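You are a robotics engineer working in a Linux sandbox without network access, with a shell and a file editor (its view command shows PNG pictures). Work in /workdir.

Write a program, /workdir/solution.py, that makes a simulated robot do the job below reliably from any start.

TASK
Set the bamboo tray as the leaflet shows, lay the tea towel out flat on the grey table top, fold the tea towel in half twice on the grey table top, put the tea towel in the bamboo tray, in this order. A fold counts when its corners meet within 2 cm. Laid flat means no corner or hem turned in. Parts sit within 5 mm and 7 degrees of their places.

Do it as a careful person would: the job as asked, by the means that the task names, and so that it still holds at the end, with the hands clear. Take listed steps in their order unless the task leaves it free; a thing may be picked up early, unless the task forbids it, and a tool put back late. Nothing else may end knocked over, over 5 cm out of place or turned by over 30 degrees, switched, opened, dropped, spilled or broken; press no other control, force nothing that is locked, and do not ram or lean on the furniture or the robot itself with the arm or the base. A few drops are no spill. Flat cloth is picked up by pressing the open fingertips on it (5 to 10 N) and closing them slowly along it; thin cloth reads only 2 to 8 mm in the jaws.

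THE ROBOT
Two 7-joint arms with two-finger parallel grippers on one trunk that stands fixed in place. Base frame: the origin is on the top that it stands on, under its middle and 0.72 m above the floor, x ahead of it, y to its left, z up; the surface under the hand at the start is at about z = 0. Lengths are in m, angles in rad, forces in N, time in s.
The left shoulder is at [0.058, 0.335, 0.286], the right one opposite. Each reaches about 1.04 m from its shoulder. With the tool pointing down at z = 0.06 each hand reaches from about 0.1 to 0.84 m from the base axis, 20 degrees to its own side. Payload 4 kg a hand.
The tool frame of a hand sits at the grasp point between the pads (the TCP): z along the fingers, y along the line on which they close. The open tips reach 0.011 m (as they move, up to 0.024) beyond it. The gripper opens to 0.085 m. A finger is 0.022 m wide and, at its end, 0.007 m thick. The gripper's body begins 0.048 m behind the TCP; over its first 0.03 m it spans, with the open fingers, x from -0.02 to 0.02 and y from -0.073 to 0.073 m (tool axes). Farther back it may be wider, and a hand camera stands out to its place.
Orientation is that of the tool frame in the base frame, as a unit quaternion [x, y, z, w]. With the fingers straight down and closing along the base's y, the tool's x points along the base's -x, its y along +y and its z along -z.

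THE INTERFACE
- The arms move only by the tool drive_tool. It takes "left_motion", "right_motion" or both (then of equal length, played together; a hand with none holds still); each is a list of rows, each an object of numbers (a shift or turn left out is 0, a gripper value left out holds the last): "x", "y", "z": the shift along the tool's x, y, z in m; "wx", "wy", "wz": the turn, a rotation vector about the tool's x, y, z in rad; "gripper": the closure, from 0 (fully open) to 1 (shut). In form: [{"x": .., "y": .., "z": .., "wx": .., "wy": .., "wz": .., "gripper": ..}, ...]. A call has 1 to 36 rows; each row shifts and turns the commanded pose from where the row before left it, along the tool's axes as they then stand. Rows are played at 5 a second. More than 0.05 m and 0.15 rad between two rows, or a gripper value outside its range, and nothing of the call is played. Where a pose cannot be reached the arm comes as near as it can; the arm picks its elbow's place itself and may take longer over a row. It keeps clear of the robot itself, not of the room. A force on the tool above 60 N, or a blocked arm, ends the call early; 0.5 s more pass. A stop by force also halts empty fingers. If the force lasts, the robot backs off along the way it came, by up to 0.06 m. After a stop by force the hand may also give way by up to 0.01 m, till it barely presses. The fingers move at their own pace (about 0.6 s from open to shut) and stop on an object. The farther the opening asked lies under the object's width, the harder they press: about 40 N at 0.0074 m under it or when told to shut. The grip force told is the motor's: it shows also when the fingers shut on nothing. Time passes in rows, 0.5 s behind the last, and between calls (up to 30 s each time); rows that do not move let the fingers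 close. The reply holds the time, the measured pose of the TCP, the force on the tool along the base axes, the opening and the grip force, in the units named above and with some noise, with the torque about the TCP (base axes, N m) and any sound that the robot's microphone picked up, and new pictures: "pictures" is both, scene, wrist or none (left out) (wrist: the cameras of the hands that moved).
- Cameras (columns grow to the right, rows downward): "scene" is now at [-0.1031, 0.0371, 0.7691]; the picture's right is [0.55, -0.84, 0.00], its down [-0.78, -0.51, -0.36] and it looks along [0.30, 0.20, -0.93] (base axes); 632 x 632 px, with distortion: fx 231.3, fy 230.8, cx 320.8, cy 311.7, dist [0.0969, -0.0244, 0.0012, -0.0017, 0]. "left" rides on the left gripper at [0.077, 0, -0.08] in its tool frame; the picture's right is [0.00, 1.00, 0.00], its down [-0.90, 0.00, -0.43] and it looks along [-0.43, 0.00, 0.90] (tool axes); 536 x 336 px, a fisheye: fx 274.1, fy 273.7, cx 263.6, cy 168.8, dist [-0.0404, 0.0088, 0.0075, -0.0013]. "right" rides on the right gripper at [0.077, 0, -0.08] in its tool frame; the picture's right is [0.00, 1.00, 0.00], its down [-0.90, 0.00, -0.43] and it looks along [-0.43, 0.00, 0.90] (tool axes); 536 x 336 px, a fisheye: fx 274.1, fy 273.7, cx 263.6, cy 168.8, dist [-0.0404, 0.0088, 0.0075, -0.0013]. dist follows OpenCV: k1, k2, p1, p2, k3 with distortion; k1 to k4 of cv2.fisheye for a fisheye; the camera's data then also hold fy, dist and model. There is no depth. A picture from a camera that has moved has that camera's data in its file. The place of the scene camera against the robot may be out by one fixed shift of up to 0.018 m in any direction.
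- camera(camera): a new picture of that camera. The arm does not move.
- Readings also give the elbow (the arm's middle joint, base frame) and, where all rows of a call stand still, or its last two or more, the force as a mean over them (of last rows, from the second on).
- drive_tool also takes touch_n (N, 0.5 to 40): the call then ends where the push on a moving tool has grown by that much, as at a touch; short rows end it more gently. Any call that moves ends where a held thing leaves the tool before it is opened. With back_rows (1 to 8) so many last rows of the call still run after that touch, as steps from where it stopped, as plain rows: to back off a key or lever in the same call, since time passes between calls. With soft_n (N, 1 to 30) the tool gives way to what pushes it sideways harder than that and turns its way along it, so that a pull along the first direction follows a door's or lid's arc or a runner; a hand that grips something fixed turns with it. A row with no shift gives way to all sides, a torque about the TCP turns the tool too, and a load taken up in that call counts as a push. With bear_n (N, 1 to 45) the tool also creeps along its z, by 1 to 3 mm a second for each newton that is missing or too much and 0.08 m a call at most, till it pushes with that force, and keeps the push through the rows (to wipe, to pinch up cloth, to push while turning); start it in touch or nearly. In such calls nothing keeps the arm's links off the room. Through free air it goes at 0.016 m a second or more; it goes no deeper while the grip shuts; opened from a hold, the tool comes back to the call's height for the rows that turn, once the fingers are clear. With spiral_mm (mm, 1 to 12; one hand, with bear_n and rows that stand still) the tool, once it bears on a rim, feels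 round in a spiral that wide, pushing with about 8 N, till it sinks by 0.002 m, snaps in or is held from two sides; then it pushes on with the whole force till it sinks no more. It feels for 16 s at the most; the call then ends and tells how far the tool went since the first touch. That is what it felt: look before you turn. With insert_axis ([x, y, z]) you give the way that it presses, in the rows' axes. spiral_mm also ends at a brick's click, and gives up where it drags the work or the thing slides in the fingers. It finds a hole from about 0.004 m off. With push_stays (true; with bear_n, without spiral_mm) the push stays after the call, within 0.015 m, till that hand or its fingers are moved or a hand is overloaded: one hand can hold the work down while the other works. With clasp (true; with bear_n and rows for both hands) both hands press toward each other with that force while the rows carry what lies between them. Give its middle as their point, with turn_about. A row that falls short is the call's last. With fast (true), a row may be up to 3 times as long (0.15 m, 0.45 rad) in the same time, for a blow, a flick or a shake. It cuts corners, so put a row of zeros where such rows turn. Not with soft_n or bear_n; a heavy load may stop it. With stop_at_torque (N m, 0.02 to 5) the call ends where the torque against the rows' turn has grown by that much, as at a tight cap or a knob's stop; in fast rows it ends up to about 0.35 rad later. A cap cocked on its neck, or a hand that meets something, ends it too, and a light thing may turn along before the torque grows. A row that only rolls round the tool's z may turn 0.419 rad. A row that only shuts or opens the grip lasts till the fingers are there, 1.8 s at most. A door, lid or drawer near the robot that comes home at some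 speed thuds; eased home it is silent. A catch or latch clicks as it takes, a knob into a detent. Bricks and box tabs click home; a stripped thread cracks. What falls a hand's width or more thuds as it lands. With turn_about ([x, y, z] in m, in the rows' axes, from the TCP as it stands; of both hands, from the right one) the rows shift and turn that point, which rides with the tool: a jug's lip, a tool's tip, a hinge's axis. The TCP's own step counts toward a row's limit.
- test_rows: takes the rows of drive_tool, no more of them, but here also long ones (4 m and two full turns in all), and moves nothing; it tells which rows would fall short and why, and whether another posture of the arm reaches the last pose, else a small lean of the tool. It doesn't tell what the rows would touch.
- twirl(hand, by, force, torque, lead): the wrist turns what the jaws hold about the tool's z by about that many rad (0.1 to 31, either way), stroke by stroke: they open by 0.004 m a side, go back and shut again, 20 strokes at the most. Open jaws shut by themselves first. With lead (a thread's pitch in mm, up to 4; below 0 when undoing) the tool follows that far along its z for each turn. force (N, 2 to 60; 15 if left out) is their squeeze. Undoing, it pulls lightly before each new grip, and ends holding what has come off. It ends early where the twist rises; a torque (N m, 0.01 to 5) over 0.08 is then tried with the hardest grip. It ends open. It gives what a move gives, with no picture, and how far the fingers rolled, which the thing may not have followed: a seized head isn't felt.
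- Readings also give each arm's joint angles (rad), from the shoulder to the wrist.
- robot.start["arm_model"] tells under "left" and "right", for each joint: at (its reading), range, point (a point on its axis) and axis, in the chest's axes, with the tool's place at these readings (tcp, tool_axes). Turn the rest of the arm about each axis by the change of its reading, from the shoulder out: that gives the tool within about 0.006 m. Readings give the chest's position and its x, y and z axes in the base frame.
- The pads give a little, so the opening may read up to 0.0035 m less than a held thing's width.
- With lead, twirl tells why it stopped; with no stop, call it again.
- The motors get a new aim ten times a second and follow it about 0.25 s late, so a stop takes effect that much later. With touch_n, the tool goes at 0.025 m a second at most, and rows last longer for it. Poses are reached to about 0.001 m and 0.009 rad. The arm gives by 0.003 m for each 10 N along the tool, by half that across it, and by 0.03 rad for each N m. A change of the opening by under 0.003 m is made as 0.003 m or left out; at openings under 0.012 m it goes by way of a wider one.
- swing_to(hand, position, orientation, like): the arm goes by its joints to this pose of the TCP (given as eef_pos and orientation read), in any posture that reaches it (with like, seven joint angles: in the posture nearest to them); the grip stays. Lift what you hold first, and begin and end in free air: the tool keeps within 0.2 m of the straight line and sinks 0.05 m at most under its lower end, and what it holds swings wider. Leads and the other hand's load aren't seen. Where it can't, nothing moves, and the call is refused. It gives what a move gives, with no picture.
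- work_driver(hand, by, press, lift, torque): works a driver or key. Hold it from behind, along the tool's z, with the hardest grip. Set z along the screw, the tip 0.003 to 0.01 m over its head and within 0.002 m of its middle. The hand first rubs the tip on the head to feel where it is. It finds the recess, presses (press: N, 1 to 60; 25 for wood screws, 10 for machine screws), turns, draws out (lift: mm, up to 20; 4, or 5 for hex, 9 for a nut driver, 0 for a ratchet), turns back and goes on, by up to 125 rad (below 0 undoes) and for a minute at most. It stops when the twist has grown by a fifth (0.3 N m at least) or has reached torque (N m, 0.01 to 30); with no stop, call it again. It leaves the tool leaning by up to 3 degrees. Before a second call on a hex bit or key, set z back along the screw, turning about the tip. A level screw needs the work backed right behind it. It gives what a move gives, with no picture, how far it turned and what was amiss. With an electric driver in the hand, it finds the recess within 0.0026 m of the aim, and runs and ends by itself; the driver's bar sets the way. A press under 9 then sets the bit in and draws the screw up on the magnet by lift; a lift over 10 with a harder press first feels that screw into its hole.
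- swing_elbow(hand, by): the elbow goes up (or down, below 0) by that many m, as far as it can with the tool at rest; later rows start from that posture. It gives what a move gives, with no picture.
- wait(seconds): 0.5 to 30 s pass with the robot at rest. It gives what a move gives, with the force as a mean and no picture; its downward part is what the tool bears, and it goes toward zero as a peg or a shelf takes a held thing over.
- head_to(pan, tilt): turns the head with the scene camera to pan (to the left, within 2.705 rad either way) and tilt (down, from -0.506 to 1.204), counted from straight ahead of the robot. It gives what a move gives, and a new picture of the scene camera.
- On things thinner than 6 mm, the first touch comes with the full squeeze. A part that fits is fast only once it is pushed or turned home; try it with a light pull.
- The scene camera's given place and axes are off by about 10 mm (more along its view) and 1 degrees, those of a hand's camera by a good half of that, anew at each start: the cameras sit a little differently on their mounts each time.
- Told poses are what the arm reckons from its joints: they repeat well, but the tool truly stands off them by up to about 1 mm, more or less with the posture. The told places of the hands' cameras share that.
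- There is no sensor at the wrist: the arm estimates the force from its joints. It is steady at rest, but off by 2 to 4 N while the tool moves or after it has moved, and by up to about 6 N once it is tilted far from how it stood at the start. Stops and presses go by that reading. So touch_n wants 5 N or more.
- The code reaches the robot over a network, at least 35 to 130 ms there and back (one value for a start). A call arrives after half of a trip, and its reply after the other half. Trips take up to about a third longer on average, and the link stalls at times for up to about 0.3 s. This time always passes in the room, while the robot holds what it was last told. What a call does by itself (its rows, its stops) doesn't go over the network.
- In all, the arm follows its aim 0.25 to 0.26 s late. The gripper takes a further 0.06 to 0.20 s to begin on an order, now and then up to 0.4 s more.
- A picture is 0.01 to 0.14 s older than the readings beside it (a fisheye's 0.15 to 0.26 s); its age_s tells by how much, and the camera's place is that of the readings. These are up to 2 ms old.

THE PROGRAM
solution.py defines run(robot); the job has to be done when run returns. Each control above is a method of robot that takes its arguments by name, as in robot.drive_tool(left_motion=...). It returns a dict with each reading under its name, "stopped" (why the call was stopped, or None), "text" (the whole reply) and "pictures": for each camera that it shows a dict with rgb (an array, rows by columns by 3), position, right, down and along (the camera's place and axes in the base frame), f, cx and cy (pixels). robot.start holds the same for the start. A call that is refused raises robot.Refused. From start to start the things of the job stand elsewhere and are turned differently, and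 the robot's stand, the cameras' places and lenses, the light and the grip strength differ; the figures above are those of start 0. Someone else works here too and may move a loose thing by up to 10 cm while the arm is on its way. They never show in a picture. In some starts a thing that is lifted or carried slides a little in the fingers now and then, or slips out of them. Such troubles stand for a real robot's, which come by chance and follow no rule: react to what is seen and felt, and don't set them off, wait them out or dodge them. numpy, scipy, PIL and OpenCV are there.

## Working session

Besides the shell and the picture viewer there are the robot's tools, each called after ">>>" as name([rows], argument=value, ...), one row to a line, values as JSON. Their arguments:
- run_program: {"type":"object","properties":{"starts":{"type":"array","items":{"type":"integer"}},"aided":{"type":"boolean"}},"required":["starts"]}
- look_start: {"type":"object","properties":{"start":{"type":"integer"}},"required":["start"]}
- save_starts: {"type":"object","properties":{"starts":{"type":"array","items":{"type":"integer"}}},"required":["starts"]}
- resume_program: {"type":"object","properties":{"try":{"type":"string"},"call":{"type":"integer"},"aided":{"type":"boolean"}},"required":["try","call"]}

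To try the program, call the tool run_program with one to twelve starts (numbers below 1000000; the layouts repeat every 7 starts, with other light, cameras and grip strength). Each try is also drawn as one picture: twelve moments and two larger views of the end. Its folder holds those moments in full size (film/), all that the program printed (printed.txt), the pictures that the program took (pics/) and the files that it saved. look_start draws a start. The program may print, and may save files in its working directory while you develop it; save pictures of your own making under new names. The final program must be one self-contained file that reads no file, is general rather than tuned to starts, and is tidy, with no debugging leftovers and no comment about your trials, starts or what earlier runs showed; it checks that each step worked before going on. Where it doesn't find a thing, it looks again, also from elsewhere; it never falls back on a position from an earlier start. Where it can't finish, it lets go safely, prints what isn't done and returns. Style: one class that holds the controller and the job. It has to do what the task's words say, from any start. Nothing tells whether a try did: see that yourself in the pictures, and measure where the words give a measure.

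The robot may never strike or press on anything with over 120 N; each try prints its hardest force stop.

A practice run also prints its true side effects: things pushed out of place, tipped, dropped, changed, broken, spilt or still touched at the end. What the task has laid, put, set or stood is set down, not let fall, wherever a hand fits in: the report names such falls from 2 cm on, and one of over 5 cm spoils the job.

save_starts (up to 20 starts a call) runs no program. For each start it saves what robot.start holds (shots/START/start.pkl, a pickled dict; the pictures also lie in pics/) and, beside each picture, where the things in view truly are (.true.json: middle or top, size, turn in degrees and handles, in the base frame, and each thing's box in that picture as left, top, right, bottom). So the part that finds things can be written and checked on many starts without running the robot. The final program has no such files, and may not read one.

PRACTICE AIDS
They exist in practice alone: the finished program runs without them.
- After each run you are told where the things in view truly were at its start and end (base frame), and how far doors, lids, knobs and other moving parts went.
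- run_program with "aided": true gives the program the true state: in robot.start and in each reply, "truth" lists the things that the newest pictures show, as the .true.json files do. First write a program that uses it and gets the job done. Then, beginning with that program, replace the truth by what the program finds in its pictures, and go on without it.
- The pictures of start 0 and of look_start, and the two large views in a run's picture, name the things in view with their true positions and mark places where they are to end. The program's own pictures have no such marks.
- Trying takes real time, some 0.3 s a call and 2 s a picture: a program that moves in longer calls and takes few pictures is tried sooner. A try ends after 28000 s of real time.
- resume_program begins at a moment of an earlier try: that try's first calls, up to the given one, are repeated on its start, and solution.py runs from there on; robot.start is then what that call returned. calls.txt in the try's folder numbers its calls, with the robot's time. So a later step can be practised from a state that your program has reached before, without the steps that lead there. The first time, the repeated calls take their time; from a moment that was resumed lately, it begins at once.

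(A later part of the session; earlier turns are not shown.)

>>> run_program(starts=[28,29,30,31,32,33,34,35,36,37], aided=true)

```text
start 28: the program ran to its end; ended at 854 s after 384 calls; force stops 0; side effects: none; picture: runs/051_start28/film.png
truly, at the start (base frame, m): brewing cup middle [0.418, 0.117, 0.037], turned 32.0 degrees; steel infuser middle [0.283, 0.031, 0.032], turned 32.0 degrees; china lid middle [0.403, 0.01, 0.021], turned 32.0 degrees; tasting bowl middle [0.327, -0.038, 0.027], turned 32.0 degrees; sample jar middle [0.472, 0.051, 0.032], turned 32.0 degrees; sand timer middle [0.348, 0.079, 0.042], turned 32.0 degrees; tea towel middle [0.588, 0.655, 0.017], its own corners [[0.648, 0.542, 0.001], [0.746, 0.611, 0.001], [0.558, 0.821, 0.001], [0.446, 0.727, 0.001]], 43% lying open; grey table top top [0.235, 0.289, 0.0], turned -135.0 degrees; bamboo tray top [0.589, 0.309, 0.006], turned 45.0 degrees; short parts board middle [0.372, 0.041, 0.003], turned 32.0 degrees; tasting leaflet middle [0.189, 0.602, 0.133], turned 45.0 degrees; bamboo tray middle [0.56, 0.338, 0.012], turned 45.0 degrees
truly, at the end (base frame, m): brewing cup middle [0.413, 0.352, 0.037], turned 61.0 degrees; steel infuser middle [0.413, 0.352, 0.052], turned 81.0 degrees; china lid middle [0.413, 0.351, 0.086], turned 61.0 degrees; tasting bowl middle [0.47, 0.409, 0.027], turned 61.0 degrees; sample jar middle [0.517, 0.457, 0.032], turned 60.0 degrees; sand timer middle [0.554, 0.495, 0.042], turned 60.0 degrees; tea towel middle [0.454, 0.085, 0.001], its own corners [[0.527, 0.003, -0.125], [0.477, 0.014, 0.001], [0.323, 0.261, 0.019], [0.39, 0.086, 0.002]], 30% lying open; grey table top top [0.235, 0.289, 0.0], turned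 -135.0 degrees; bamboo tray top [0.589, 0.309, 0.006], turned 45.0 degrees; bamboo tray middle [0.56, 0.338, 0.012], turned 45.0 degrees; tasting leaflet middle [0.189, 0.602, 0.133], turned 45.0 degrees

start 29: the program ran to its end; ended at 854 s after 395 calls; force stops 0; side effects: none; picture: runs/051_start29/film.png
truly, at the start (base frame, m): brewing cup middle [0.396, 0.122, 0.037], turned 40.0 degrees; steel infuser middle [0.274, 0.019, 0.032], turned 40.0 degrees; china lid middle [0.396, 0.014, 0.021], turned 40.0 degrees; tasting bowl middle [0.327, -0.044, 0.027], turned 40.0 degrees; sample jar middle [0.459, 0.064, 0.032], turned 40.0 degrees; sand timer middle [0.332, 0.074, 0.042], turned 40.0 degrees; tea towel middle [0.588, 0.655, 0.017], its own corners [[0.648, 0.542, 0.001], [0.746, 0.611, 0.001], [0.558, 0.821, 0.001], [0.446, 0.727, 0.001]], 43% lying open; grey table top top [0.235, 0.289, 0.0], turned -135.0 degrees; bamboo tray top [0.589, 0.309, 0.006], turned 45.0 degrees; short parts board middle [0.361, 0.04, 0.003], turned 40.0 degrees; tasting leaflet middle [0.227, 0.585, 0.133], turned 46.0 degrees; bamboo tray middle [0.56, 0.338, 0.012], turned 45.0 degrees
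truly, at the end (base frame, m): brewing cup middle [0.413, 0.353, 0.037], turned 69.0 degrees; steel infuser middle [0.413, 0.353, 0.052], turned 89.0 degrees; china lid middle [0.414, 0.353, 0.086], turned 68.0 degrees; tasting bowl middle [0.468, 0.409, 0.027], turned 69.0 degrees; sample jar middle [0.517, 0.457, 0.032], turned 69.0 degrees; sand timer middle [0.554, 0.495, 0.042], turned 69.0 degrees; tea towel middle [0.308, 0.105, 0.002], its own corners [[0.312, -0.107, 0.001], [0.501, 0.1, 0.003], [0.285, 0.319, 0.011], [0.108, 0.123, 0.011]], 91% lying open; grey table top top [0.235, 0.289, 0.0], turned -135.0 degrees; bamboo tray top [0.589, 0.309, 0.006], turned 45.0 degrees; bamboo tray middle [0.56, 0.338, 0.012], turned 45.0 degrees; tasting leaflet middle [0.227, 0.585, 0.133], turned 46.0 degrees; short parts board middle [0.164, -0.171, 0.003], turned 45.0 degrees

start 30: the program ran to its end; ended at 832 s after 389 calls; force stops 0; side effects: none; picture: runs/051_start30/film.png
truly, at the start (base frame, m): brewing cup middle [0.408, 0.128, 0.037], turned 36.0 degrees; steel infuser middle [0.279, 0.033, 0.032], turned 36.0 degrees; china lid middle [0.4, 0.02, 0.021], turned 36.0 degrees; tasting bowl middle [0.328, -0.033, 0.027], turned 36.0 degrees; sample jar middle [0.467, 0.065, 0.032], turned 36.0 degrees; sand timer middle [0.341, 0.084, 0.042], turned 36.0 degrees; tea towel middle [0.589, 0.655, 0.017], its own corners [[0.648, 0.542, 0.001], [0.747, 0.611, 0.001], [0.558, 0.821, 0.001], [0.446, 0.727, 0.001]], 43% lying open; grey table top top [0.235, 0.288, 0.0], turned -135.0 degrees; bamboo tray top [0.589, 0.309, 0.006], turned 45.0 degrees; short parts board middle [0.367, 0.048, 0.003], turned 36.0 degrees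; tasting leaflet middle [0.219, 0.565, 0.133], turned 40.0 degrees; bamboo tray middle [0.56, 0.338, 0.012], turned 45.0 degrees
truly, at the end (base frame, m): brewing cup middle [0.413, 0.354, 0.037], turned 65.0 degrees; steel infuser middle [0.413, 0.354, 0.052], turned 85.0 degrees; china lid middle [0.412, 0.354, 0.086], turned 65.0 degrees; tasting bowl middle [0.469, 0.41, 0.027], turned 68.0 degrees; sample jar middle [0.517, 0.458, 0.032], turned 65.0 degrees; sand timer middle [0.555, 0.496, 0.042], turned 65.0 degrees; tea towel middle [0.302, 0.168, 0.003], its own corners [[0.529, 0.18, 0.001], [0.338, 0.028, 0.001], [0.113, 0.129, 0.014], [0.295, 0.314, 0.002]], 82% lying open; grey table top top [0.235, 0.288, 0.0], turned -135.0 degrees; bamboo tray top [0.589, 0.309, 0.006], turned 45.0 degrees; tasting leaflet middle [0.219, 0.565, 0.133], turned 40.0 degrees; bamboo tray middle [0.56, 0.338, 0.012], turned 45.0 degrees; short parts board middle [0.158, -0.171, 0.003], turned 45.0 degrees

start 31: the program ran to its end; ended at 893 s after 424 calls; force stops 0; side effects: none; picture: runs/051_start31/film.png
truly, at the start (base frame, m): brewing cup middle [0.368, 0.116, 0.037], turned 48.0 degrees; steel infuser middle [0.261, -0.003, 0.032], turned 48.0 degrees; china lid middle [0.382, 0.009, 0.021], turned 48.0 degrees; tasting bowl middle [0.322, -0.058, 0.027], turned 48.0 degrees; sample jar middle [0.438, 0.066, 0.032], turned 48.0 degrees; sand timer middle [0.311, 0.06, 0.042], turned 48.0 degrees; tea towel middle [0.589, 0.655, 0.017], its own corners [[0.648, 0.542, 0.001], [0.747, 0.611, 0.001], [0.558, 0.821, 0.001], [0.446, 0.727, 0.001]], 43% lying open; grey table top top [0.235, 0.288, 0.0], turned -135.0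 degrees; bamboo tray top [0.589, 0.309, 0.006], turned 45.0 degrees; tasting leaflet middle [0.204, 0.595, 0.133], turned 58.0 degrees; short parts board middle [0.344, 0.03, 0.003], turned 48.0 degrees; bamboo tray middle [0.56, 0.338, 0.012], turned 45.0 degrees
truly, at the end (base frame, m): brewing cup middle [0.414, 0.353, 0.037], turned 76.0 degrees; steel infuser middle [0.414, 0.353, 0.052], turned 88.0 degrees; china lid middle [0.416, 0.353, 0.086], turned 89.0 degrees; tasting bowl middle [0.47, 0.409, 0.027], turned 77.0 degrees; sample jar middle [0.518, 0.457, 0.032], turned 79.0 degrees; sand timer middle [0.554, 0.494, 0.042], turned 77.0 degrees; tea towel middle [0.327, 0.095, 0.001], its own corners [[0.359, -0.138, 0.004], [0.545, 0.069, 0.007], [0.298, 0.313, 0.011], [0.118, 0.128, 0.001]], 99% lying open; grey table top top [0.235, 0.288, 0.0], turned -135.0 degrees; bamboo tray top [0.589, 0.309, 0.006], turned 45.0 degrees; bamboo tray middle [0.56, 0.338, 0.012], turned 45.0 degrees; tasting leaflet middle [0.204, 0.595, 0.133], turned 58.0 degrees; short parts board middle [0.161, -0.17, 0.003], turned 45.0 degrees

start 32: the program ran to its end; ended at 827 s after 383 calls; force stops 0; side effects: none; picture: runs/051_start32/film.png
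truly, at the start (base frame, m): brewing cup middle [0.408, 0.124, 0.037], turned 40.0 degrees; steel infuser middle [0.286, 0.02, 0.032], turned 40.0 degrees; china lid middle [0.408, 0.016, 0.021], turned 40.0 degrees; tasting bowl middle [0.339, -0.042, 0.027], turned 40.0 degrees; sample jar middle [0.471, 0.065, 0.032], turned 40.0 degrees; sand timer middle [0.344, 0.076, 0.042], turned 40.0 degrees; tea towel middle [0.589, 0.655, 0.017], its own corners [[0.648, 0.542, 0.001], [0.747, 0.611, 0.001], [0.558, 0.821, 0.001], [0.446, 0.727, 0.001]], 43% lying open; grey table top top [0.235, 0.288, 0.0], turned -135.0 degrees; bamboo tray top [0.589, 0.309, 0.006], turned 45.0 degrees; short parts board middle [0.373, 0.041, 0.003], turned 40.0 degrees; bamboo tray middle [0.56, 0.338, 0.012], turned 45.0 degrees; tasting leaflet middle [0.189, 0.62, 0.133], turned 41.0 degrees
truly, at the end (base frame, m): brewing cup middle [0.413, 0.354, 0.037], turned 69.0 degrees; steel infuser middle [0.413, 0.353, 0.052], turned 90.0 degrees; china lid middle [0.413, 0.354, 0.086], turned 69.0 degrees; tasting bowl middle [0.469, 0.41, 0.027], turned 70.0 degrees; sample jar middle [0.517, 0.459, 0.032], turned 69.0 degrees; sand timer middle [0.555, 0.495, 0.042], turned 69.0 degrees; tea towel middle [0.344, 0.072, 0.001], its own corners [[0.395, -0.155, 0.006], [0.559, 0.053, 0.016], [0.298, 0.293, 0.001], [0.132, 0.079, 0.009]], 100% lying open; grey table top top [0.235, 0.288, 0.0], turned -135.0 degrees; bamboo tray top [0.589, 0.309, 0.006], turned 45.0 degrees; bamboo tray middle [0.56, 0.338, 0.012], turned 45.0 degrees; tasting leaflet middle [0.189, 0.62, 0.133], turned 41.0 degrees; short parts board middle [0.165, -0.172, 0.003], turned 45.0 degrees

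start 33: the program ran to its end; ended at 863 s after 393 calls; force stops 0; side effects: none; picture: runs/051_start33/film.png
truly, at the start (base frame, m): brewing cup middle [0.388, 0.118, 0.037], turned 35.0 degrees; steel infuser middle [0.258, 0.025, 0.032], turned 35.0 degrees; china lid middle [0.379, 0.01, 0.021], turned 35.0 degrees; tasting bowl middle [0.306, -0.042, 0.027], turned 35.0 degrees; sample jar middle [0.446, 0.054, 0.032], turned 35.0 degrees; sand timer middle [0.32, 0.075, 0.042], turned 35.0 degrees; tea towel middle [0.588, 0.655, 0.017], its own corners [[0.648, 0.542, 0.001], [0.746, 0.611, 0.001], [0.558, 0.821, 0.001], [0.446, 0.727, 0.001]], 43% lying open; grey table top top [0.235, 0.289, 0.0], turned -135.0 degrees; bamboo tray top [0.589, 0.309, 0.006], turned 45.0 degrees; tasting leaflet middle [0.223, 0.575, 0.133], turned 53.0 degrees; short parts board middle [0.346, 0.039, 0.003], turned 35.0 degrees; bamboo tray middle [0.56, 0.338, 0.012], turned 45.0 degrees
truly, at the end (base frame, m): brewing cup middle [0.414, 0.355, 0.037], turned 63.0 degrees; steel infuser middle [0.414, 0.354, 0.052], turned 16.0 degrees; china lid middle [0.415, 0.355, 0.086], turned 67.0 degrees; tasting bowl middle [0.469, 0.411, 0.027], turned 69.0 degrees; sample jar middle [0.518, 0.46, 0.032], turned 63.0 degrees; sand timer middle [0.555, 0.495, 0.042], turned 64.0 degrees; tea towel middle [0.316, 0.092, 0.001], its own corners [[0.333, -0.142, 0.001], [0.538, 0.046, 0.001], [0.304, 0.311, 0.015], [0.13, 0.128, 0.001]], 99% lying open; grey table top top [0.235, 0.289, 0.0], turned -135.0 degrees; bamboo tray top [0.589, 0.31, 0.006], turned 45.0 degrees; bamboo tray middle [0.56, 0.339, 0.012], turned 45.0 degrees; tasting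 leaflet middle [0.223, 0.575, 0.133], turned 53.0 degrees; short parts board middle [0.16, -0.17, 0.003], turned 44.0 degrees

start 34: the program ran to its end; ended at 936 s after 448 calls; force stops 0; side effects: none; picture: runs/051_start34/film.png
truly, at the start (base frame, m): brewing cup middle [0.402, 0.113, 0.037], turned 34.0 degrees; steel infuser middle [0.27, 0.023, 0.032], turned 34.0 degrees; china lid middle [0.391, 0.006, 0.021], turned 34.0 degrees; tasting bowl middle [0.316, -0.045, 0.027], turned 34.0 degrees; sample jar middle [0.458, 0.048, 0.032], turned 34.0 degrees; sand timer middle [0.333, 0.072, 0.042], turned 34.0 degrees; tea towel middle [0.589, 0.655, 0.017], its own corners [[0.648, 0.542, 0.001], [0.747, 0.611, 0.001], [0.558, 0.821, 0.001], [0.446, 0.727, 0.001]], 43% lying open; grey table top top [0.235, 0.288, 0.0], turned -135.0 degrees; bamboo tray top [0.589, 0.309, 0.006], turned 45.0 degrees; short parts board middle [0.359, 0.035, 0.003], turned 34.0 degrees; tasting leaflet middle [0.207, 0.612, 0.133], turned 45.0 degrees; bamboo tray middle [0.56, 0.338, 0.012], turned 45.0 degrees
truly, at the end (base frame, m): brewing cup middle [0.414, 0.353, 0.037], turned 48.0 degrees; steel infuser middle [0.413, 0.353, 0.052], turned 83.0 degrees; china lid middle [0.414, 0.354, 0.086], turned 63.0 degrees; tasting bowl middle [0.47, 0.409, 0.027], turned 63.0 degrees; sample jar middle [0.518, 0.457, 0.032], turned 63.0 degrees; sand timer middle [0.555, 0.495, 0.042], turned 62.0 degrees; tea towel middle [0.265, 0.124, 0.005], its own corners [[0.302, 0.345, 0.001], [0.424, 0.167, 0.001], [0.219, -0.025, 0.009], [0.069, 0.118, 0.008]], 85% lying open; grey table top top [0.235, 0.288, 0.0], turned -135.0 degrees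; bamboo tray top [0.589, 0.309, 0.006], turned 45.0 degrees; bamboo tray middle [0.56, 0.338, 0.012], turned 45.0 degrees; tasting leaflet middle [0.207, 0.612, 0.133], turned 45.0 degrees; short parts board middle [0.16, -0.171, 0.003], turned 44.0 degrees

start 35: the program ran to its end; ended at 828 s after 380 calls; force stops 0; side effects: none; picture: runs/051_start35/film.png
truly, at the start (base frame, m): brewing cup middle [0.418, 0.117, 0.037], turned 32.0 degrees; steel infuser middle [0.283, 0.031, 0.032], turned 32.0 degrees; china lid middle [0.403, 0.01, 0.021], turned 32.0 degrees; tasting bowl middle [0.327, -0.038, 0.027], turned 32.0 degrees; sample jar middle [0.472, 0.051, 0.032], turned 32.0 degrees; sand timer middle [0.348, 0.079, 0.042], turned 32.0 degrees; tea towel middle [0.588, 0.655, 0.017], its own corners [[0.648, 0.542, 0.001], [0.746, 0.611, 0.001], [0.558, 0.821, 0.001], [0.446, 0.727, 0.001]], 43% lying open; grey table top top [0.235, 0.289, 0.0], turned -135.0 degrees; bamboo tray top [0.589, 0.309, 0.006], turned 45.0 degrees; short parts board middle [0.372, 0.041, 0.003], turned 32.0 degrees; tasting leaflet middle [0.189, 0.602, 0.133], turned 45.0 degrees; bamboo tray middle [0.56, 0.338, 0.012], turned 45.0 degrees
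truly, at the end (base frame, m): brewing cup middle [0.414, 0.353, 0.037], turned 61.0 degrees; steel infuser middle [0.412, 0.353, 0.052], turned 92.0 degrees; china lid middle [0.413, 0.354, 0.086], turned 61.0 degrees; tasting bowl middle [0.468, 0.41, 0.027], turned 61.0 degrees; sample jar middle [0.518, 0.458, 0.032], turned 61.0 degrees; sand timer middle [0.555, 0.495, 0.042], turned 61.0 degrees; tea towel middle [0.326, 0.095, 0.002], its own corners [[0.093, 0.113, 0.01], [0.291, 0.298, 0.008], [0.547, 0.083, 0.009], [0.367, -0.107, 0.017]], 95% lying open; grey table top top [0.235, 0.289, 0.0], turned -135.0 degrees; bamboo tray top [0.589, 0.309, 0.006], turned 45.0 degrees; bamboo tray middle [0.56, 0.338, 0.012], turned 45.0 degrees; tasting leaflet middle [0.189, 0.602, 0.133], turned 45.0 degrees; short parts board middle [0.162, -0.172, 0.003], turned 45.0 degrees

start 36: the program ran to its end; ended at 855 s after 390 calls; force stops 0; side effects: none; picture: runs/051_start36/film.png
truly, at the start (base frame, m): brewing cup middle [0.396, 0.122, 0.037], turned 40.0 degrees; steel infuser middle [0.274, 0.019, 0.032], turned 40.0 degrees; china lid middle [0.396, 0.014, 0.021], turned 40.0 degrees; tasting bowl middle [0.327, -0.044, 0.027], turned 40.0 degrees; sample jar middle [0.459, 0.064, 0.032], turned 40.0 degrees; sand timer middle [0.332, 0.074, 0.042], turned 40.0 degrees; tea towel middle [0.588, 0.655, 0.017], its own corners [[0.648, 0.542, 0.001], [0.746, 0.611, 0.001], [0.558, 0.821, 0.001], [0.446, 0.727, 0.001]], 43% lying open; grey table top top [0.235, 0.289, 0.0], turned -135.0 degrees; bamboo tray top [0.589, 0.309, 0.006], turned 45.0 degrees; short parts board middle [0.361, 0.04, 0.003], turned 40.0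 degrees; tasting leaflet middle [0.227, 0.585, 0.133], turned 46.0 degrees; bamboo tray middle [0.56, 0.338, 0.012], turned 45.0 degrees
truly, at the end (base frame, m): brewing cup middle [0.414, 0.353, 0.037], turned 69.0 degrees; steel infuser middle [0.415, 0.352, 0.052], turned 89.0 degrees; china lid middle [0.416, 0.352, 0.086], turned 69.0 degrees; tasting bowl middle [0.471, 0.41, 0.027], turned 69.0 degrees; sample jar middle [0.518, 0.458, 0.032], turned 68.0 degrees; sand timer middle [0.555, 0.494, 0.042], turned 69.0 degrees; tea towel middle [0.313, 0.109, 0.002], its own corners [[0.261, 0.329, 0.008], [0.105, 0.119, 0.017], [0.368, -0.108, 0.006], [0.489, 0.128, 0.001]], 98% lying open; grey table top top [0.235, 0.289, 0.0], turned -135.0 degrees; bamboo tray top [0.589, 0.309, 0.006], turned 45.0 degrees; tasting leaflet middle [0.227, 0.585, 0.133], turned 46.0 degrees; bamboo tray middle [0.561, 0.338, 0.012], turned 45.0 degrees; short parts board middle [0.16, -0.17, 0.003], turned 44.0 degrees

start 37: the program ran to its end; ended at 865 s after 392 calls; force stops 0; side effects: none; picture: runs/051_start37/film.png
truly, at the start (base frame, m): brewing cup middle [0.408, 0.128, 0.037], turned 36.0 degrees; steel infuser middle [0.279, 0.033, 0.032], turned 36.0 degrees; china lid middle [0.4, 0.02, 0.021], turned 36.0 degrees; tasting bowl middle [0.328, -0.033, 0.027], turned 36.0 degrees; sample jar middle [0.467, 0.065, 0.032], turned 36.0 degrees; sand timer middle [0.341, 0.084, 0.042], turned 36.0 degrees; tea towel middle [0.589, 0.655, 0.017], its own corners [[0.648, 0.542, 0.001], [0.747, 0.611, 0.001], [0.558, 0.821, 0.001], [0.446, 0.727, 0.001]], 43% lying open; grey table top top [0.235, 0.288, 0.0], turned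 -135.0 degrees; bamboo tray top [0.589, 0.309, 0.006], turned 45.0 degrees; tasting leaflet middle [0.219, 0.565, 0.133], turned 40.0 degrees; short parts board middle [0.367, 0.048, 0.003], turned 36.0 degrees; bamboo tray middle [0.56, 0.338, 0.012], turned 45.0 degrees
truly, at the end (base frame, m): brewing cup middle [0.414, 0.354, 0.037], turned 64.0 degrees; steel infuser middle [0.414, 0.352, 0.052], turned 85.0 degrees; china lid middle [0.415, 0.352, 0.086], turned 65.0 degrees; tasting bowl middle [0.47, 0.41, 0.027], turned 65.0 degrees; sample jar middle [0.518, 0.459, 0.032], turned 65.0 degrees; sand timer middle [0.555, 0.495, 0.042], turned 65.0 degrees; tea towel middle [0.295, 0.145, 0.002], its own corners [[0.322, 0.377, 0.015], [0.513, 0.18, 0.006], [0.27, -0.075, 0.006], [0.082, 0.112, 0.017]], 99% lying open; grey table top top [0.235, 0.288, 0.0], turned -135.0 degrees; bamboo tray top [0.589, 0.309, 0.006], turned 45.0 degrees; tasting leaflet middle [0.219, 0.565, 0.133], turned 40.0 degrees; bamboo tray middle [0.56, 0.338, 0.012], turned 45.0 degrees; short parts board middle [0.163, -0.173, 0.003], turned 45.0 degrees
```

```bash
cd /workdir; for d in runs/051_start*; do echo "== ${d#runs/}: $(grep 'NOTE X' $d/log.txt | grep -v 'X cure' | sed 's/NOTE X //; s/lay plain/P/; s/lay comb/C/; s/shut [0-9]*/-/; s/open //' | tr '\n' ' ')"; done; for v in 0 1 2 3 4; do echo "V$v"; grep "NOTE X cure $v" runs/051_start*/log.txt | sed 's/.*start//; s/.log.txt:NOTE X cure .//'; done
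```

```text
== 051_start28: - C - C - C - C - C - C - C - C - C - C - C 
== 051_start29: - C - C - C - C - C - C - C - C - C - C - C 386 1:9/7/z14 3:14/2/z1 P 
== 051_start30: - C - C - C - C - C - C - C - C - C - C - C - C 
== 051_start31: - C - C - C - C - C - C - C 342 1:-1/-3/z1 3:10/-8/z1 P 357 1:-0/2/z6 3:1/6/z7 C 373 1:2/-8/z5 3:3/-5/z1 C 390 1:2/6/z8 3:22/-6/z23 P 
== 051_start32: - C - C - C 266 1:2/3/z1 3:23/9/z23 P - C - C 327 1:-1/-2/z7 3:15/11/z16 P - C 358 1:4/2/z16 3:10/10/z8 C 374 1:3/-0/z1 3:10/3/z7 P 
== 051_start33: - C - C - C - C 295 1:14/3/z17 3:8/-3/z2 C 311 1:6/-1/z1 3:6/-1/z11 P 325 1:15/2/z18 3:5/-1/z1 P 339 1:3/3/z1 3:16/-0/z11 P 353 1:16/5/z18 3:6/-2/z1 P 367 1:5/-0/z1 3:15/1/z12 C 384 1:12/3/z19 3:13/5/z1 P 
== 051_start34: - C - C - C - C - C - C - C - C - C - C - C - C 
== 051_start35: - C - C 247 1:1/-3/z1 3:11/-9/z19 P - C 277 1:1/2/z2 3:14/-7/z20 P - C - C - C - C - C - C 
== 051_start36: - C - C - C - C - C - C - C 336 1:4/8/z10 3:3/-6/z3 C - C - C 379 1:12/4/z13 2:23/15/z6 3:22/-25/z3 C 
== 051_start37: - C - C - C - C - C 290 1:10/9/z16 3:4/-0/z1 P - C - C 336 0:18/24/z9 1:28/-17/z1 3:8/-5/z15 P 351 1:23/-17/z1 3:1/3/z4 P - C 381 1:3/2/z3 3:-1/2/z1 C 
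V0
V1
32 279 near 3:23/9/z23 -> 3:3/2/z1
V2
31 403 far 3:22/-6/z23 -> 3:26/-6/z15
V3
31 415 far 3:26/-6/z15 -> 3:10/-4/z17
V4
```

```bash
cd /workdir; ls; ls src dev; wc -l src/*.py; cat mk.sh
```

```text
__pycache__
dev
mk.sh
mkr.sh
pics
runs
shots
solution.py
src
start0
v
dev:
b1.py
b2.py
b3.py
b4.py
base.py
body.py
c1.py
cal0.py
corn.py
crop.py
e1.py
e10.py
e11.py
e12.py
e13.py
e14.py
e15.py
e16.py
e17.py
e18.py
e19.py
e2.py
e20.py
e21.py
e22.py
e23.py
e24.py
e25.py
e26.py
e3.py
e4.py
e5.py
e6.py
e7.py
e8.py
e9.py
exp.py
fake.py
fl.sh
flat.py
full.py
geo.py
harness.py
hold.py
job.py
lat.py
lay.py
mkres.py
mont.py
n2.sh
notes.sh
off.py
pt.py
raw.py
resumes.txt
show.sh
src_0200
st.py
t1.py
t2.py
t3.py
t4.py
t5.py
t6.py
t7.py
t8.py
t9.py
ts.py
tv.py
tz.py

src:
00_head.py
05_init.py
10_motion.py
20_camera.py
25_table.py
30_tray.py
35_rings.py
40_board.py
50_cloth.py
55_spread.py
60_fold.py
80_job.py
   19 src/00_head.py
   43 src/05_init.py
  178 src/10_motion.py
  114 src/20_camera.py
   51 src/25_table.py
   89 src/30_tray.py
  264 src/35_rings.py
   35 src/40_board.py
  160 src/50_cloth.py
  235 src/55_spread.py
  185 src/60_fold.py
   48 src/80_job.py
 1421 total
#!/bin/bash
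# mk.sh [experiment.py]: builds solution.py from src (with the dev harness if an experiment is given)
cd /workdir
cat src/[0-8]*.py > dev/job.py
if [ -n "$1" ]; then cat dev/job.py dev/harness.py "$1" > solution.py; else cat dev/job.py src/9*.py > solution.py; fi
python3 -m py_compile solution.py && date
```

```bash
cd /workdir; cat src/00_head.py src/05_init.py src/10_motion.py src/20_camera.py
```

```text
"""Sets a tea tasting tray as its leaflet shows, then spreads, folds and stows the tea towel.

A pose is [x, y, z, yaw, lean_x, lean_y] in the base frame: the fingers point down, the hand's
camera stands out toward yaw, and the fingertips are tipped along the lean vector (rad).
"""
from itertools import combinations

import cv2
import numpy as np
from scipy import ndimage
from scipy.optimize import least_squares
from scipy.sparse.csgraph import connected_components
from scipy.spatial.transform import Rotation

UP = np.array([0.0, 0.0, 1.0])
HANDS = ("left", "right")


class TeaTrayJob:
    WRIST = 0.31

    # The tray in its own axes: half sides, heights, and the wells from the largest to the smallest.
    TRAY = np.array([0.13, 0.16])
    RIM, BLOCK, FLOOR = 0.024, 0.018, 0.006
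    WELLS = np.array([[-0.0931, 0.1155], [-0.0143, 0.1155], [0.0534, 0.1155], [0.1063, 0.1155]])
    WELL_RADII = (0.0288, 0.0208, 0.0167, 0.0116)
    RECESS = np.array([0.0, -0.041])
    BOARD = np.array([0.115, 0.075])

    # The parts in the leaflet's order. A part is known by the circles (rings) that it shows at the
    # height rim; it is gripped with the fingertips depth below its top, and ends with its foot at seat.
    PARTS = {
        "cup": dict(height=0.062, rim=0.062, rings=(0.0283, 0.024), grip=0.055, depth=0.03, well=0, seat=0.006),
        "infuser": dict(height=0.052, rim=0.052, rings=(0.029, 0.0272), grip=0.058, depth=0.013, well=0, seat=0.026,
                        into="cup"),
        "lid": dict(height=0.029, rim=0.011, rings=(0.0293,), grip=0.0156, depth=0.014, well=0, seat=0.071,
                    into="infuser"),
        "bowl": dict(height=0.042, rim=0.042, rings=(0.029, 0.026), grip=0.0565, depth=0.018, well=1, seat=0.006,
                     tint=(-1.0, 2.0, -1.0)),
        "jar": dict(height=0.052, rim=0.051, rings=(0.015,), grip=0.031, depth=0.026, well=2, seat=0.006),
        "timer": dict(height=0.072, rim=0.072, rings=(0.0108,), grip=0.022, depth=0.028, well=3, seat=0.006,
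                      tint=(-0.5, 0.0, 0.5)),
    }

    # The towel's stripes cross in a lattice of this pitch and count; maps of it have this pixel.
    PITCH, LATTICE, PIXEL = 0.04, (9, 7), 0.002
    # The opening for a pinch, the least span of a grip on a long hem, and how far an end is drawn over the table's edge.
    PINCH, LONG_SPAN, OVERHANG = 0.038, 0.285, 0.02
    INSET = 0.018

    def __init__(self, robot):
        self.robot = robot
        self.state = robot.start
        self.arms = robot.start["arm_model"]
        self.mounts = {camera: np.zeros(6) for camera in HANDS + ("scene",)}
        self.edge = None
        self.tray = None
        self.board = None
        self.loose = {}
        self.placed = []
        self.random = np.random.default_rng(0)

    # ------------------------------------------------------------------ geometry

    @staticmethod
    def wrap(angle):
        return (angle + np.pi) % (2 * np.pi) - np.pi

    @staticmethod
    def heading(angle):
        return np.stack([np.cos(angle), np.sin(angle)], -1)

    @staticmethod
    def bearing(vector):
        return np.arctan2(vector[..., 1], vector[..., 0])

    @staticmethod
    def turned(points, angle):
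        c, s = np.cos(angle), np.sin(angle)
        return np.asarray(points, float) @ np.array([[c, s], [-s, c]])

    @staticmethod
    def lifted(points, z):
        points = np.asarray(points, float)
        return np.concatenate([points, np.broadcast_to(z, points.shape[:-1])[..., None]], -1)

    @staticmethod
    def pose(xy, z, yaw, lean=(0.0, 0.0)):
        return np.array([xy[0], xy[1], z, yaw, lean[0], lean[1]], float)

    @staticmethod
    def raised(pose, by):
        return pose + [0, 0, by, 0, 0, 0]

    @staticmethod
    def tool_axes(pose):
        c, s = np.cos(pose[3]), np.sin(pose[3])
        upright = np.array([[c, s, 0], [s, -c, 0], [0, 0, -1]])
        return Rotation.from_rotvec([pose[5], -pose[4], 0]).as_matrix() @ upright

    @staticmethod
    def tip_reach(width):
        """How far the fingertips stand out beyond the TCP at this opening."""
        return 0.024 - 0.013 * (width / 0.085) ** 2.6

    # ------------------------------------------------------------------ arms

    def here(self, hand):
        axes = Rotation.from_quat(self.state[hand + "_orientation"]).as_matrix()
        lean = axes[:2, 2] / np.sinc(np.arccos(np.clip(-axes[2, 2], -1, 1)) / np.pi)
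        upright = Rotation.from_rotvec([-lean[1], lean[0], 0]).as_matrix() @ axes
        return np.r_[self.state[hand + "_eef_pos"], self.bearing(upright[:, 0]), lean]

    def width(self, hand):
        return self.state[hand + "_width"]

    def foot(self, hand):
        """Where the arm stands on the table."""
        return np.add(self.arms[hand]["point"][0], self.state["chest position"])[:2]

    def outward(self, hand, pose):
        """The bearing of the wrist from the arm's foot."""
        return self.bearing(pose[:2] - self.WRIST * self.tool_axes(pose)[:2, 2] - self.foot(hand))

    def forward_kinematics(self, hand, joints):
        arm = self.arms[hand]
        turn, shift = np.eye(3), np.array(self.state["chest position"], float)
        points, axes = [], []
        for point, axis, rest, angle in zip(arm["point"], arm["axis"], arm["at"], joints):
            points.append(turn @ point + shift)
            axes.append(turn @ axis)
            turn = turn @ cv2.Rodrigues(np.multiply(axis, angle - rest))[0]
            shift = points[-1] - turn @ point
        return turn @ arm["tcp"] + shift, turn @ np.transpose(arm["tool_axes"]), np.array(points), np.array(axes)

    def posture(self, hand, pose):
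        """Joint angles that reach the pose with the elbow up, or None."""
        sense, out = self.arms[hand]["axis"][0][2], self.outward(hand, pose)
        joints = np.array([sense * out, 0.6, 0, 1.5, 0, 1.0, sense * self.wrap(pose[3] - out)])
        low, high = np.transpose(self.arms[hand]["range"])
        wanted = self.tool_axes(pose)
        for _ in range(30):
            tcp, tool, points, axes = self.forward_kinematics(hand, joints)
            error = np.r_[pose[:3] - tcp, 0.3 * Rotation.from_matrix(wanted @ tool.T).as_rotvec()]
            if np.linalg.norm(error) < 1e-3:
                return joints
            jacobian = np.vstack([np.cross(axes, tcp - points).T, 0.3 * axes.T])
            jacobian[:, 2] = 0
            joints += jacobian.T @ np.linalg.solve(jacobian @ jacobian.T + 1e-3 * np.eye(6), error)
            joints = np.clip(joints, low + 0.03, high - 0.03)
        return None

    def reachable(self, hand, pose, level=False):
        """The pose, leaned as little as the arm needs to reach it; if level, both fingertips stay equally high."""
        away = self.heading(self.bearing(pose[:2] - self.foot(hand)))
        if np.linalg.norm(pose[:2] - self.foot(hand)) < 0.35:
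            away = -away
        if level:
            away = self.heading(pose[3]) * np.sign(away @ self.heading(pose[3]))
        for lean in np.arange(0, 0.3 if level else 1.1, 0.04):
            leaned = pose + np.r_[0, 0, 0, 0, lean * away]
            if self.posture(hand, leaned) is not None:
                return leaned
        return pose

    def unwound(self, hand, poses):
        """The present pose and the given ones, with yaws that keep the last joint off its stops."""
        path = [self.here(hand)]
        out = self.outward(hand, path[0])
        joint = self.arms[hand]["axis"][0][2] * self.state[hand + "_joint angles"][6]
        twist = joint + self.wrap(path[0][3] - out - joint)
        for pose in poses:
            new_out = self.outward(hand, pose)
            new_twist = self.wrap(pose[3] - new_out)
            path.append(np.r_[pose[:3], path[-1][3] + new_twist - twist + self.wrap(new_out - out), pose[4:]])
            out, twist = new_out, new_twist

    def drive(self, rows, **options):
        """Plays rows for one hand or both; False if the robot stopped early."""
        for first in range(0, len(next(iter(rows.values()))), 36):
            motion = {hand + "_motion": part[first:first + 36] for hand, part in rows.items()}
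            self.state = self.robot.drive_tool(**motion, **options)
            if self.state["stopped"]:
                return False
        return True

    def follow(self, ways, step=0.04, opening=None, gradually=False, **options):
        """Takes each hand in ways through its poses, in step with the other, by at most step a row."""
        paths = {hand: self.unwound(hand, poses) for hand, poses in ways.items()}
        legs = np.diff(list(paths.values()), axis=1)
        needed = np.maximum(np.linalg.norm(legs[..., :3], axis=-1) / step,
                            np.linalg.norm(legs[..., 3:], axis=-1) / min(0.13, 4 * step))
        counts = np.maximum(1, np.ceil(needed.max(0))).astype(int)
        rows = {}
        for hand, path in paths.items():
            poses = [path[0]]
            for start, end, count in zip(path, path[1:], counts):
                poses.extend(np.linspace(start, end, count + 1)[1:])
            rows[hand] = []
            for start, end in zip(poses, poses[1:]):
                axes = self.tool_axes(start)
                turn = Rotation.from_matrix(axes.T @ self.tool_axes(end)).as_rotvec()
                values = np.r_[axes.T @ (end - start)[:3], turn].tolist()
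                rows[hand].append(dict(zip(("x", "y", "z", "wx", "wy", "wz"), values)))
            if opening is not None:
                widths = np.linspace(self.width(hand), opening, len(poses) if gradually else 2)[1:]
                for row, width in zip(rows[hand], widths):
                    row["gripper"] = self.closure(width)
        return self.drive(rows, **options)

    def move(self, hand, *poses, **options):
        return self.follow({hand: poses}, **options)

    def miss(self, hand, pose):
        return np.linalg.norm(self.here(hand)[:3] - pose[:3])

    def swing(self, hand, pose):
        """Goes to a pose in free air by the joints, which also brings the elbow up."""
        joints = self.posture(hand, pose)
        if joints is None:
            return False
        try:
            self.state = self.robot.swing_to(
                hand=hand, position=pose[:3].tolist(), like=joints.tolist(),
                orientation=Rotation.from_matrix(self.tool_axes(pose)).as_quat().tolist())
        except self.robot.Refused:
            return False
        return self.miss(hand, pose) < 0.01

    @staticmethod
    def closure(opening):
        return float(np.clip(1 - opening / 0.085, 0, 1))

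    def set_opening(self, hands, opening, rows=1):
        """Opens or shuts the fingers, the more slowly the more rows it is spread over."""
        motion = {hand: [{"gripper": self.closure(width)}
                         for width in np.linspace(self.width(hand), opening, rows + 1)[1:]] for hand in hands}
        self.drive(motion)


    # ------------------------------------------------------------------ cameras

    def look(self, camera):
        """A picture taken once the arms have settled."""
        self.state = self.robot.wait(seconds=0.5)
        view = dict(self.robot.camera(camera=camera)["pictures"][camera], camera=camera)
        if camera in HANDS:
            view.update(pose=self.here(camera), width=self.width(camera))
        return view

    def viewpoint(self, hand, target, distance, yaw):
        """A pose within reach from which the hand's camera has the target in the middle of its free view."""
        away = self.heading(self.bearing(target[:2] - self.foot(hand)))
        if np.linalg.norm(target[:2] - self.foot(hand)) < 0.35:
            away = -away
        for tip in np.arange(0, 1.1, 0.06):
            pose = self.pose(target, 0, yaw, tip * away)
            pose[:3] = target - self.tool_axes(pose) @ [0.05 - 0.25 * distance, 0, distance]
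            if self.posture(hand, pose) is not None:
                break
        return pose

    def look_at(self, hand, target, distance, yaw):
        self.move(hand, self.viewpoint(hand, target, distance, yaw))
        return self.look(hand)

    def camera_frame(self, view, mount=None):
        mount = self.mounts[view["camera"]] if mount is None else mount
        axes = np.column_stack([view["right"], view["down"], view["along"]])
        return view["position"] + axes @ mount[:3], axes @ cv2.Rodrigues(mount[3:])[0]

    def project(self, view, points):
        position, axes = self.camera_frame(view)
        x, y, z = np.moveaxis((points - position) @ axes, -1, 0)
        k = view["dist"]
        if view["model"] == "fisheye":
            radius = np.hypot(x, y) + 1e-9
            angle = np.arctan2(radius, z)
            scale = angle * np.polyval([k[3], k[2], k[1], k[0], 1], angle ** 2) / radius
            a, b, outside = x * scale, y * scale, angle > 1.08
        else:
            x, y = x / np.maximum(z, 0.01), y / np.maximum(z, 0.01)
            square = x * x + y * y
            scale = np.polyval([k[4], k[1], k[0], 1], square)
            a = x * scale + 2 * k[2] * x * y + k[3] * (square + 2 * x * x)
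            b = y * scale + 2 * k[3] * x * y + k[2] * (square + 2 * y * y)
            outside = square > 3.5
        pixels = np.stack([view["f"] * a + view["cx"], view["fy"] * b + view["cy"]], -1)
        return np.where(outside[..., None], -99.0, pixels)

    def unhidden(self, view):
        """The picture as floats, blank (NaN) where the camera's own fingers stand in it."""
        picture = view["rgb"].astype(np.float32)
        if view["camera"] in HANDS:
            gap, tip = view["width"] / 2, self.tip_reach(view["width"])
            links = [(0.0125, gap - 0.001, gap + 0.009, tip + 0.001), (0.0125, gap - 0.001, gap + 0.016, tip - 0.038),
                     (0.021, 0.7 * gap - 0.008, 0.6 * gap + 0.042, -0.042), (0.021, 0, 0.07, -0.056)]
            hidden = np.zeros(picture.shape[:2], np.uint8)
            for side in (-1, 1):
                for pair in zip(links, links[1:]):
                    box = np.array([[x, side * y, z] for half, *ys, z in pair for x in (-half, half) for y in ys])
                    pixels = self.project(view, view["pose"][:3] + box @ self.tool_axes(view["pose"]).T)
                    cv2.fillConvexPoly(hidden, cv2.convexHull(pixels[pixels[:, 0] > -99].astype(np.int32)), 1)
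            picture[hidden > 0] = np.nan
        return picture

    def sample(self, view, points):
        """The colours that the picture shows at a two-dimensional array of points; NaN where it shows none."""
        pixels = self.project(view, points).astype(np.float32)
        return cv2.remap(self.unhidden(view), pixels, None, cv2.INTER_LINEAR, borderValue=(np.nan,) * 3)

    @staticmethod
    def grid(centre, half, pitch):
        """Points round the centre, with x growing along the columns and y along the rows."""
        steps = np.arange(-round(half / pitch), round(half / pitch) + 1) * pitch
        return np.stack(np.meshgrid(steps, steps), -1) + centre[:2]

    @staticmethod
    def brightness(colours):
        return colours.mean(-1) / (np.nansum(colours) / (np.isfinite(colours).sum() + 1) + 1)

    @staticmethod
    def warmth(colours):
        return (colours[..., 0] - colours[..., 2]) / (colours.sum(-1) + 20)

    def edge_points(self, view, shade, points, normals, reach):
        """Where the shade rises most steeply along each normal, and whether that is a clear edge."""
        steps = np.linspace(-reach, reach, 41)
        normals = self.lifted(normals, 0)
        profiles = shade(self.sample(view, points[:, None] + steps[:, None] * normals[:, None]))
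        slopes = ndimage.gaussian_filter1d(profiles, max(1, 0.016 / reach), axis=1, order=1, mode="nearest")
        seen = np.isfinite(slopes).all(1)
        slopes = np.nan_to_num(slopes)
        best = slopes[:, 1:-1].argmax(1) + 1
        before, peak, after = (slopes[np.arange(len(points)), best + k] for k in (-1, 0, 1))
        shifts = steps[best] + np.clip((before - after) / (2 * (before - 2 * peak + after) - 1e-9), -1, 1) * reach / 20
        return points + shifts[:, None] * normals, seen & (peak > 0.001) & (peak > before) & (peak > after)

    @staticmethod
    def outlines(mask):
        return cv2.findContours(mask.astype(np.uint8), cv2.RETR_EXTERNAL, cv2.CHAIN_APPROX_NONE)[0]

    def best_rectangle(self, mask, points, size):
        """Middle and turn (x, y, yaw) of the patch in the mask that is a rectangle of these half sides, or None."""
        best, least = None, 0.022
        for outline in self.outlines(ndimage.binary_opening(mask, iterations=2)):
            corners = points[outline[:, 0, 1], outline[:, 0, 0]].astype(np.float32)
            middle, sides, turn = cv2.minAreaRect(corners)
            for halves, quarter in ((sides, 0), (sides[::-1], 90)):
                error = np.abs(np.divide(halves, 2) - size).max()
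                if error < least and cv2.contourArea(corners) > 0.55 * sides[0] * sides[1]:
                    best, least = np.r_[middle, np.radians(turn + quarter)], error
        return best
```

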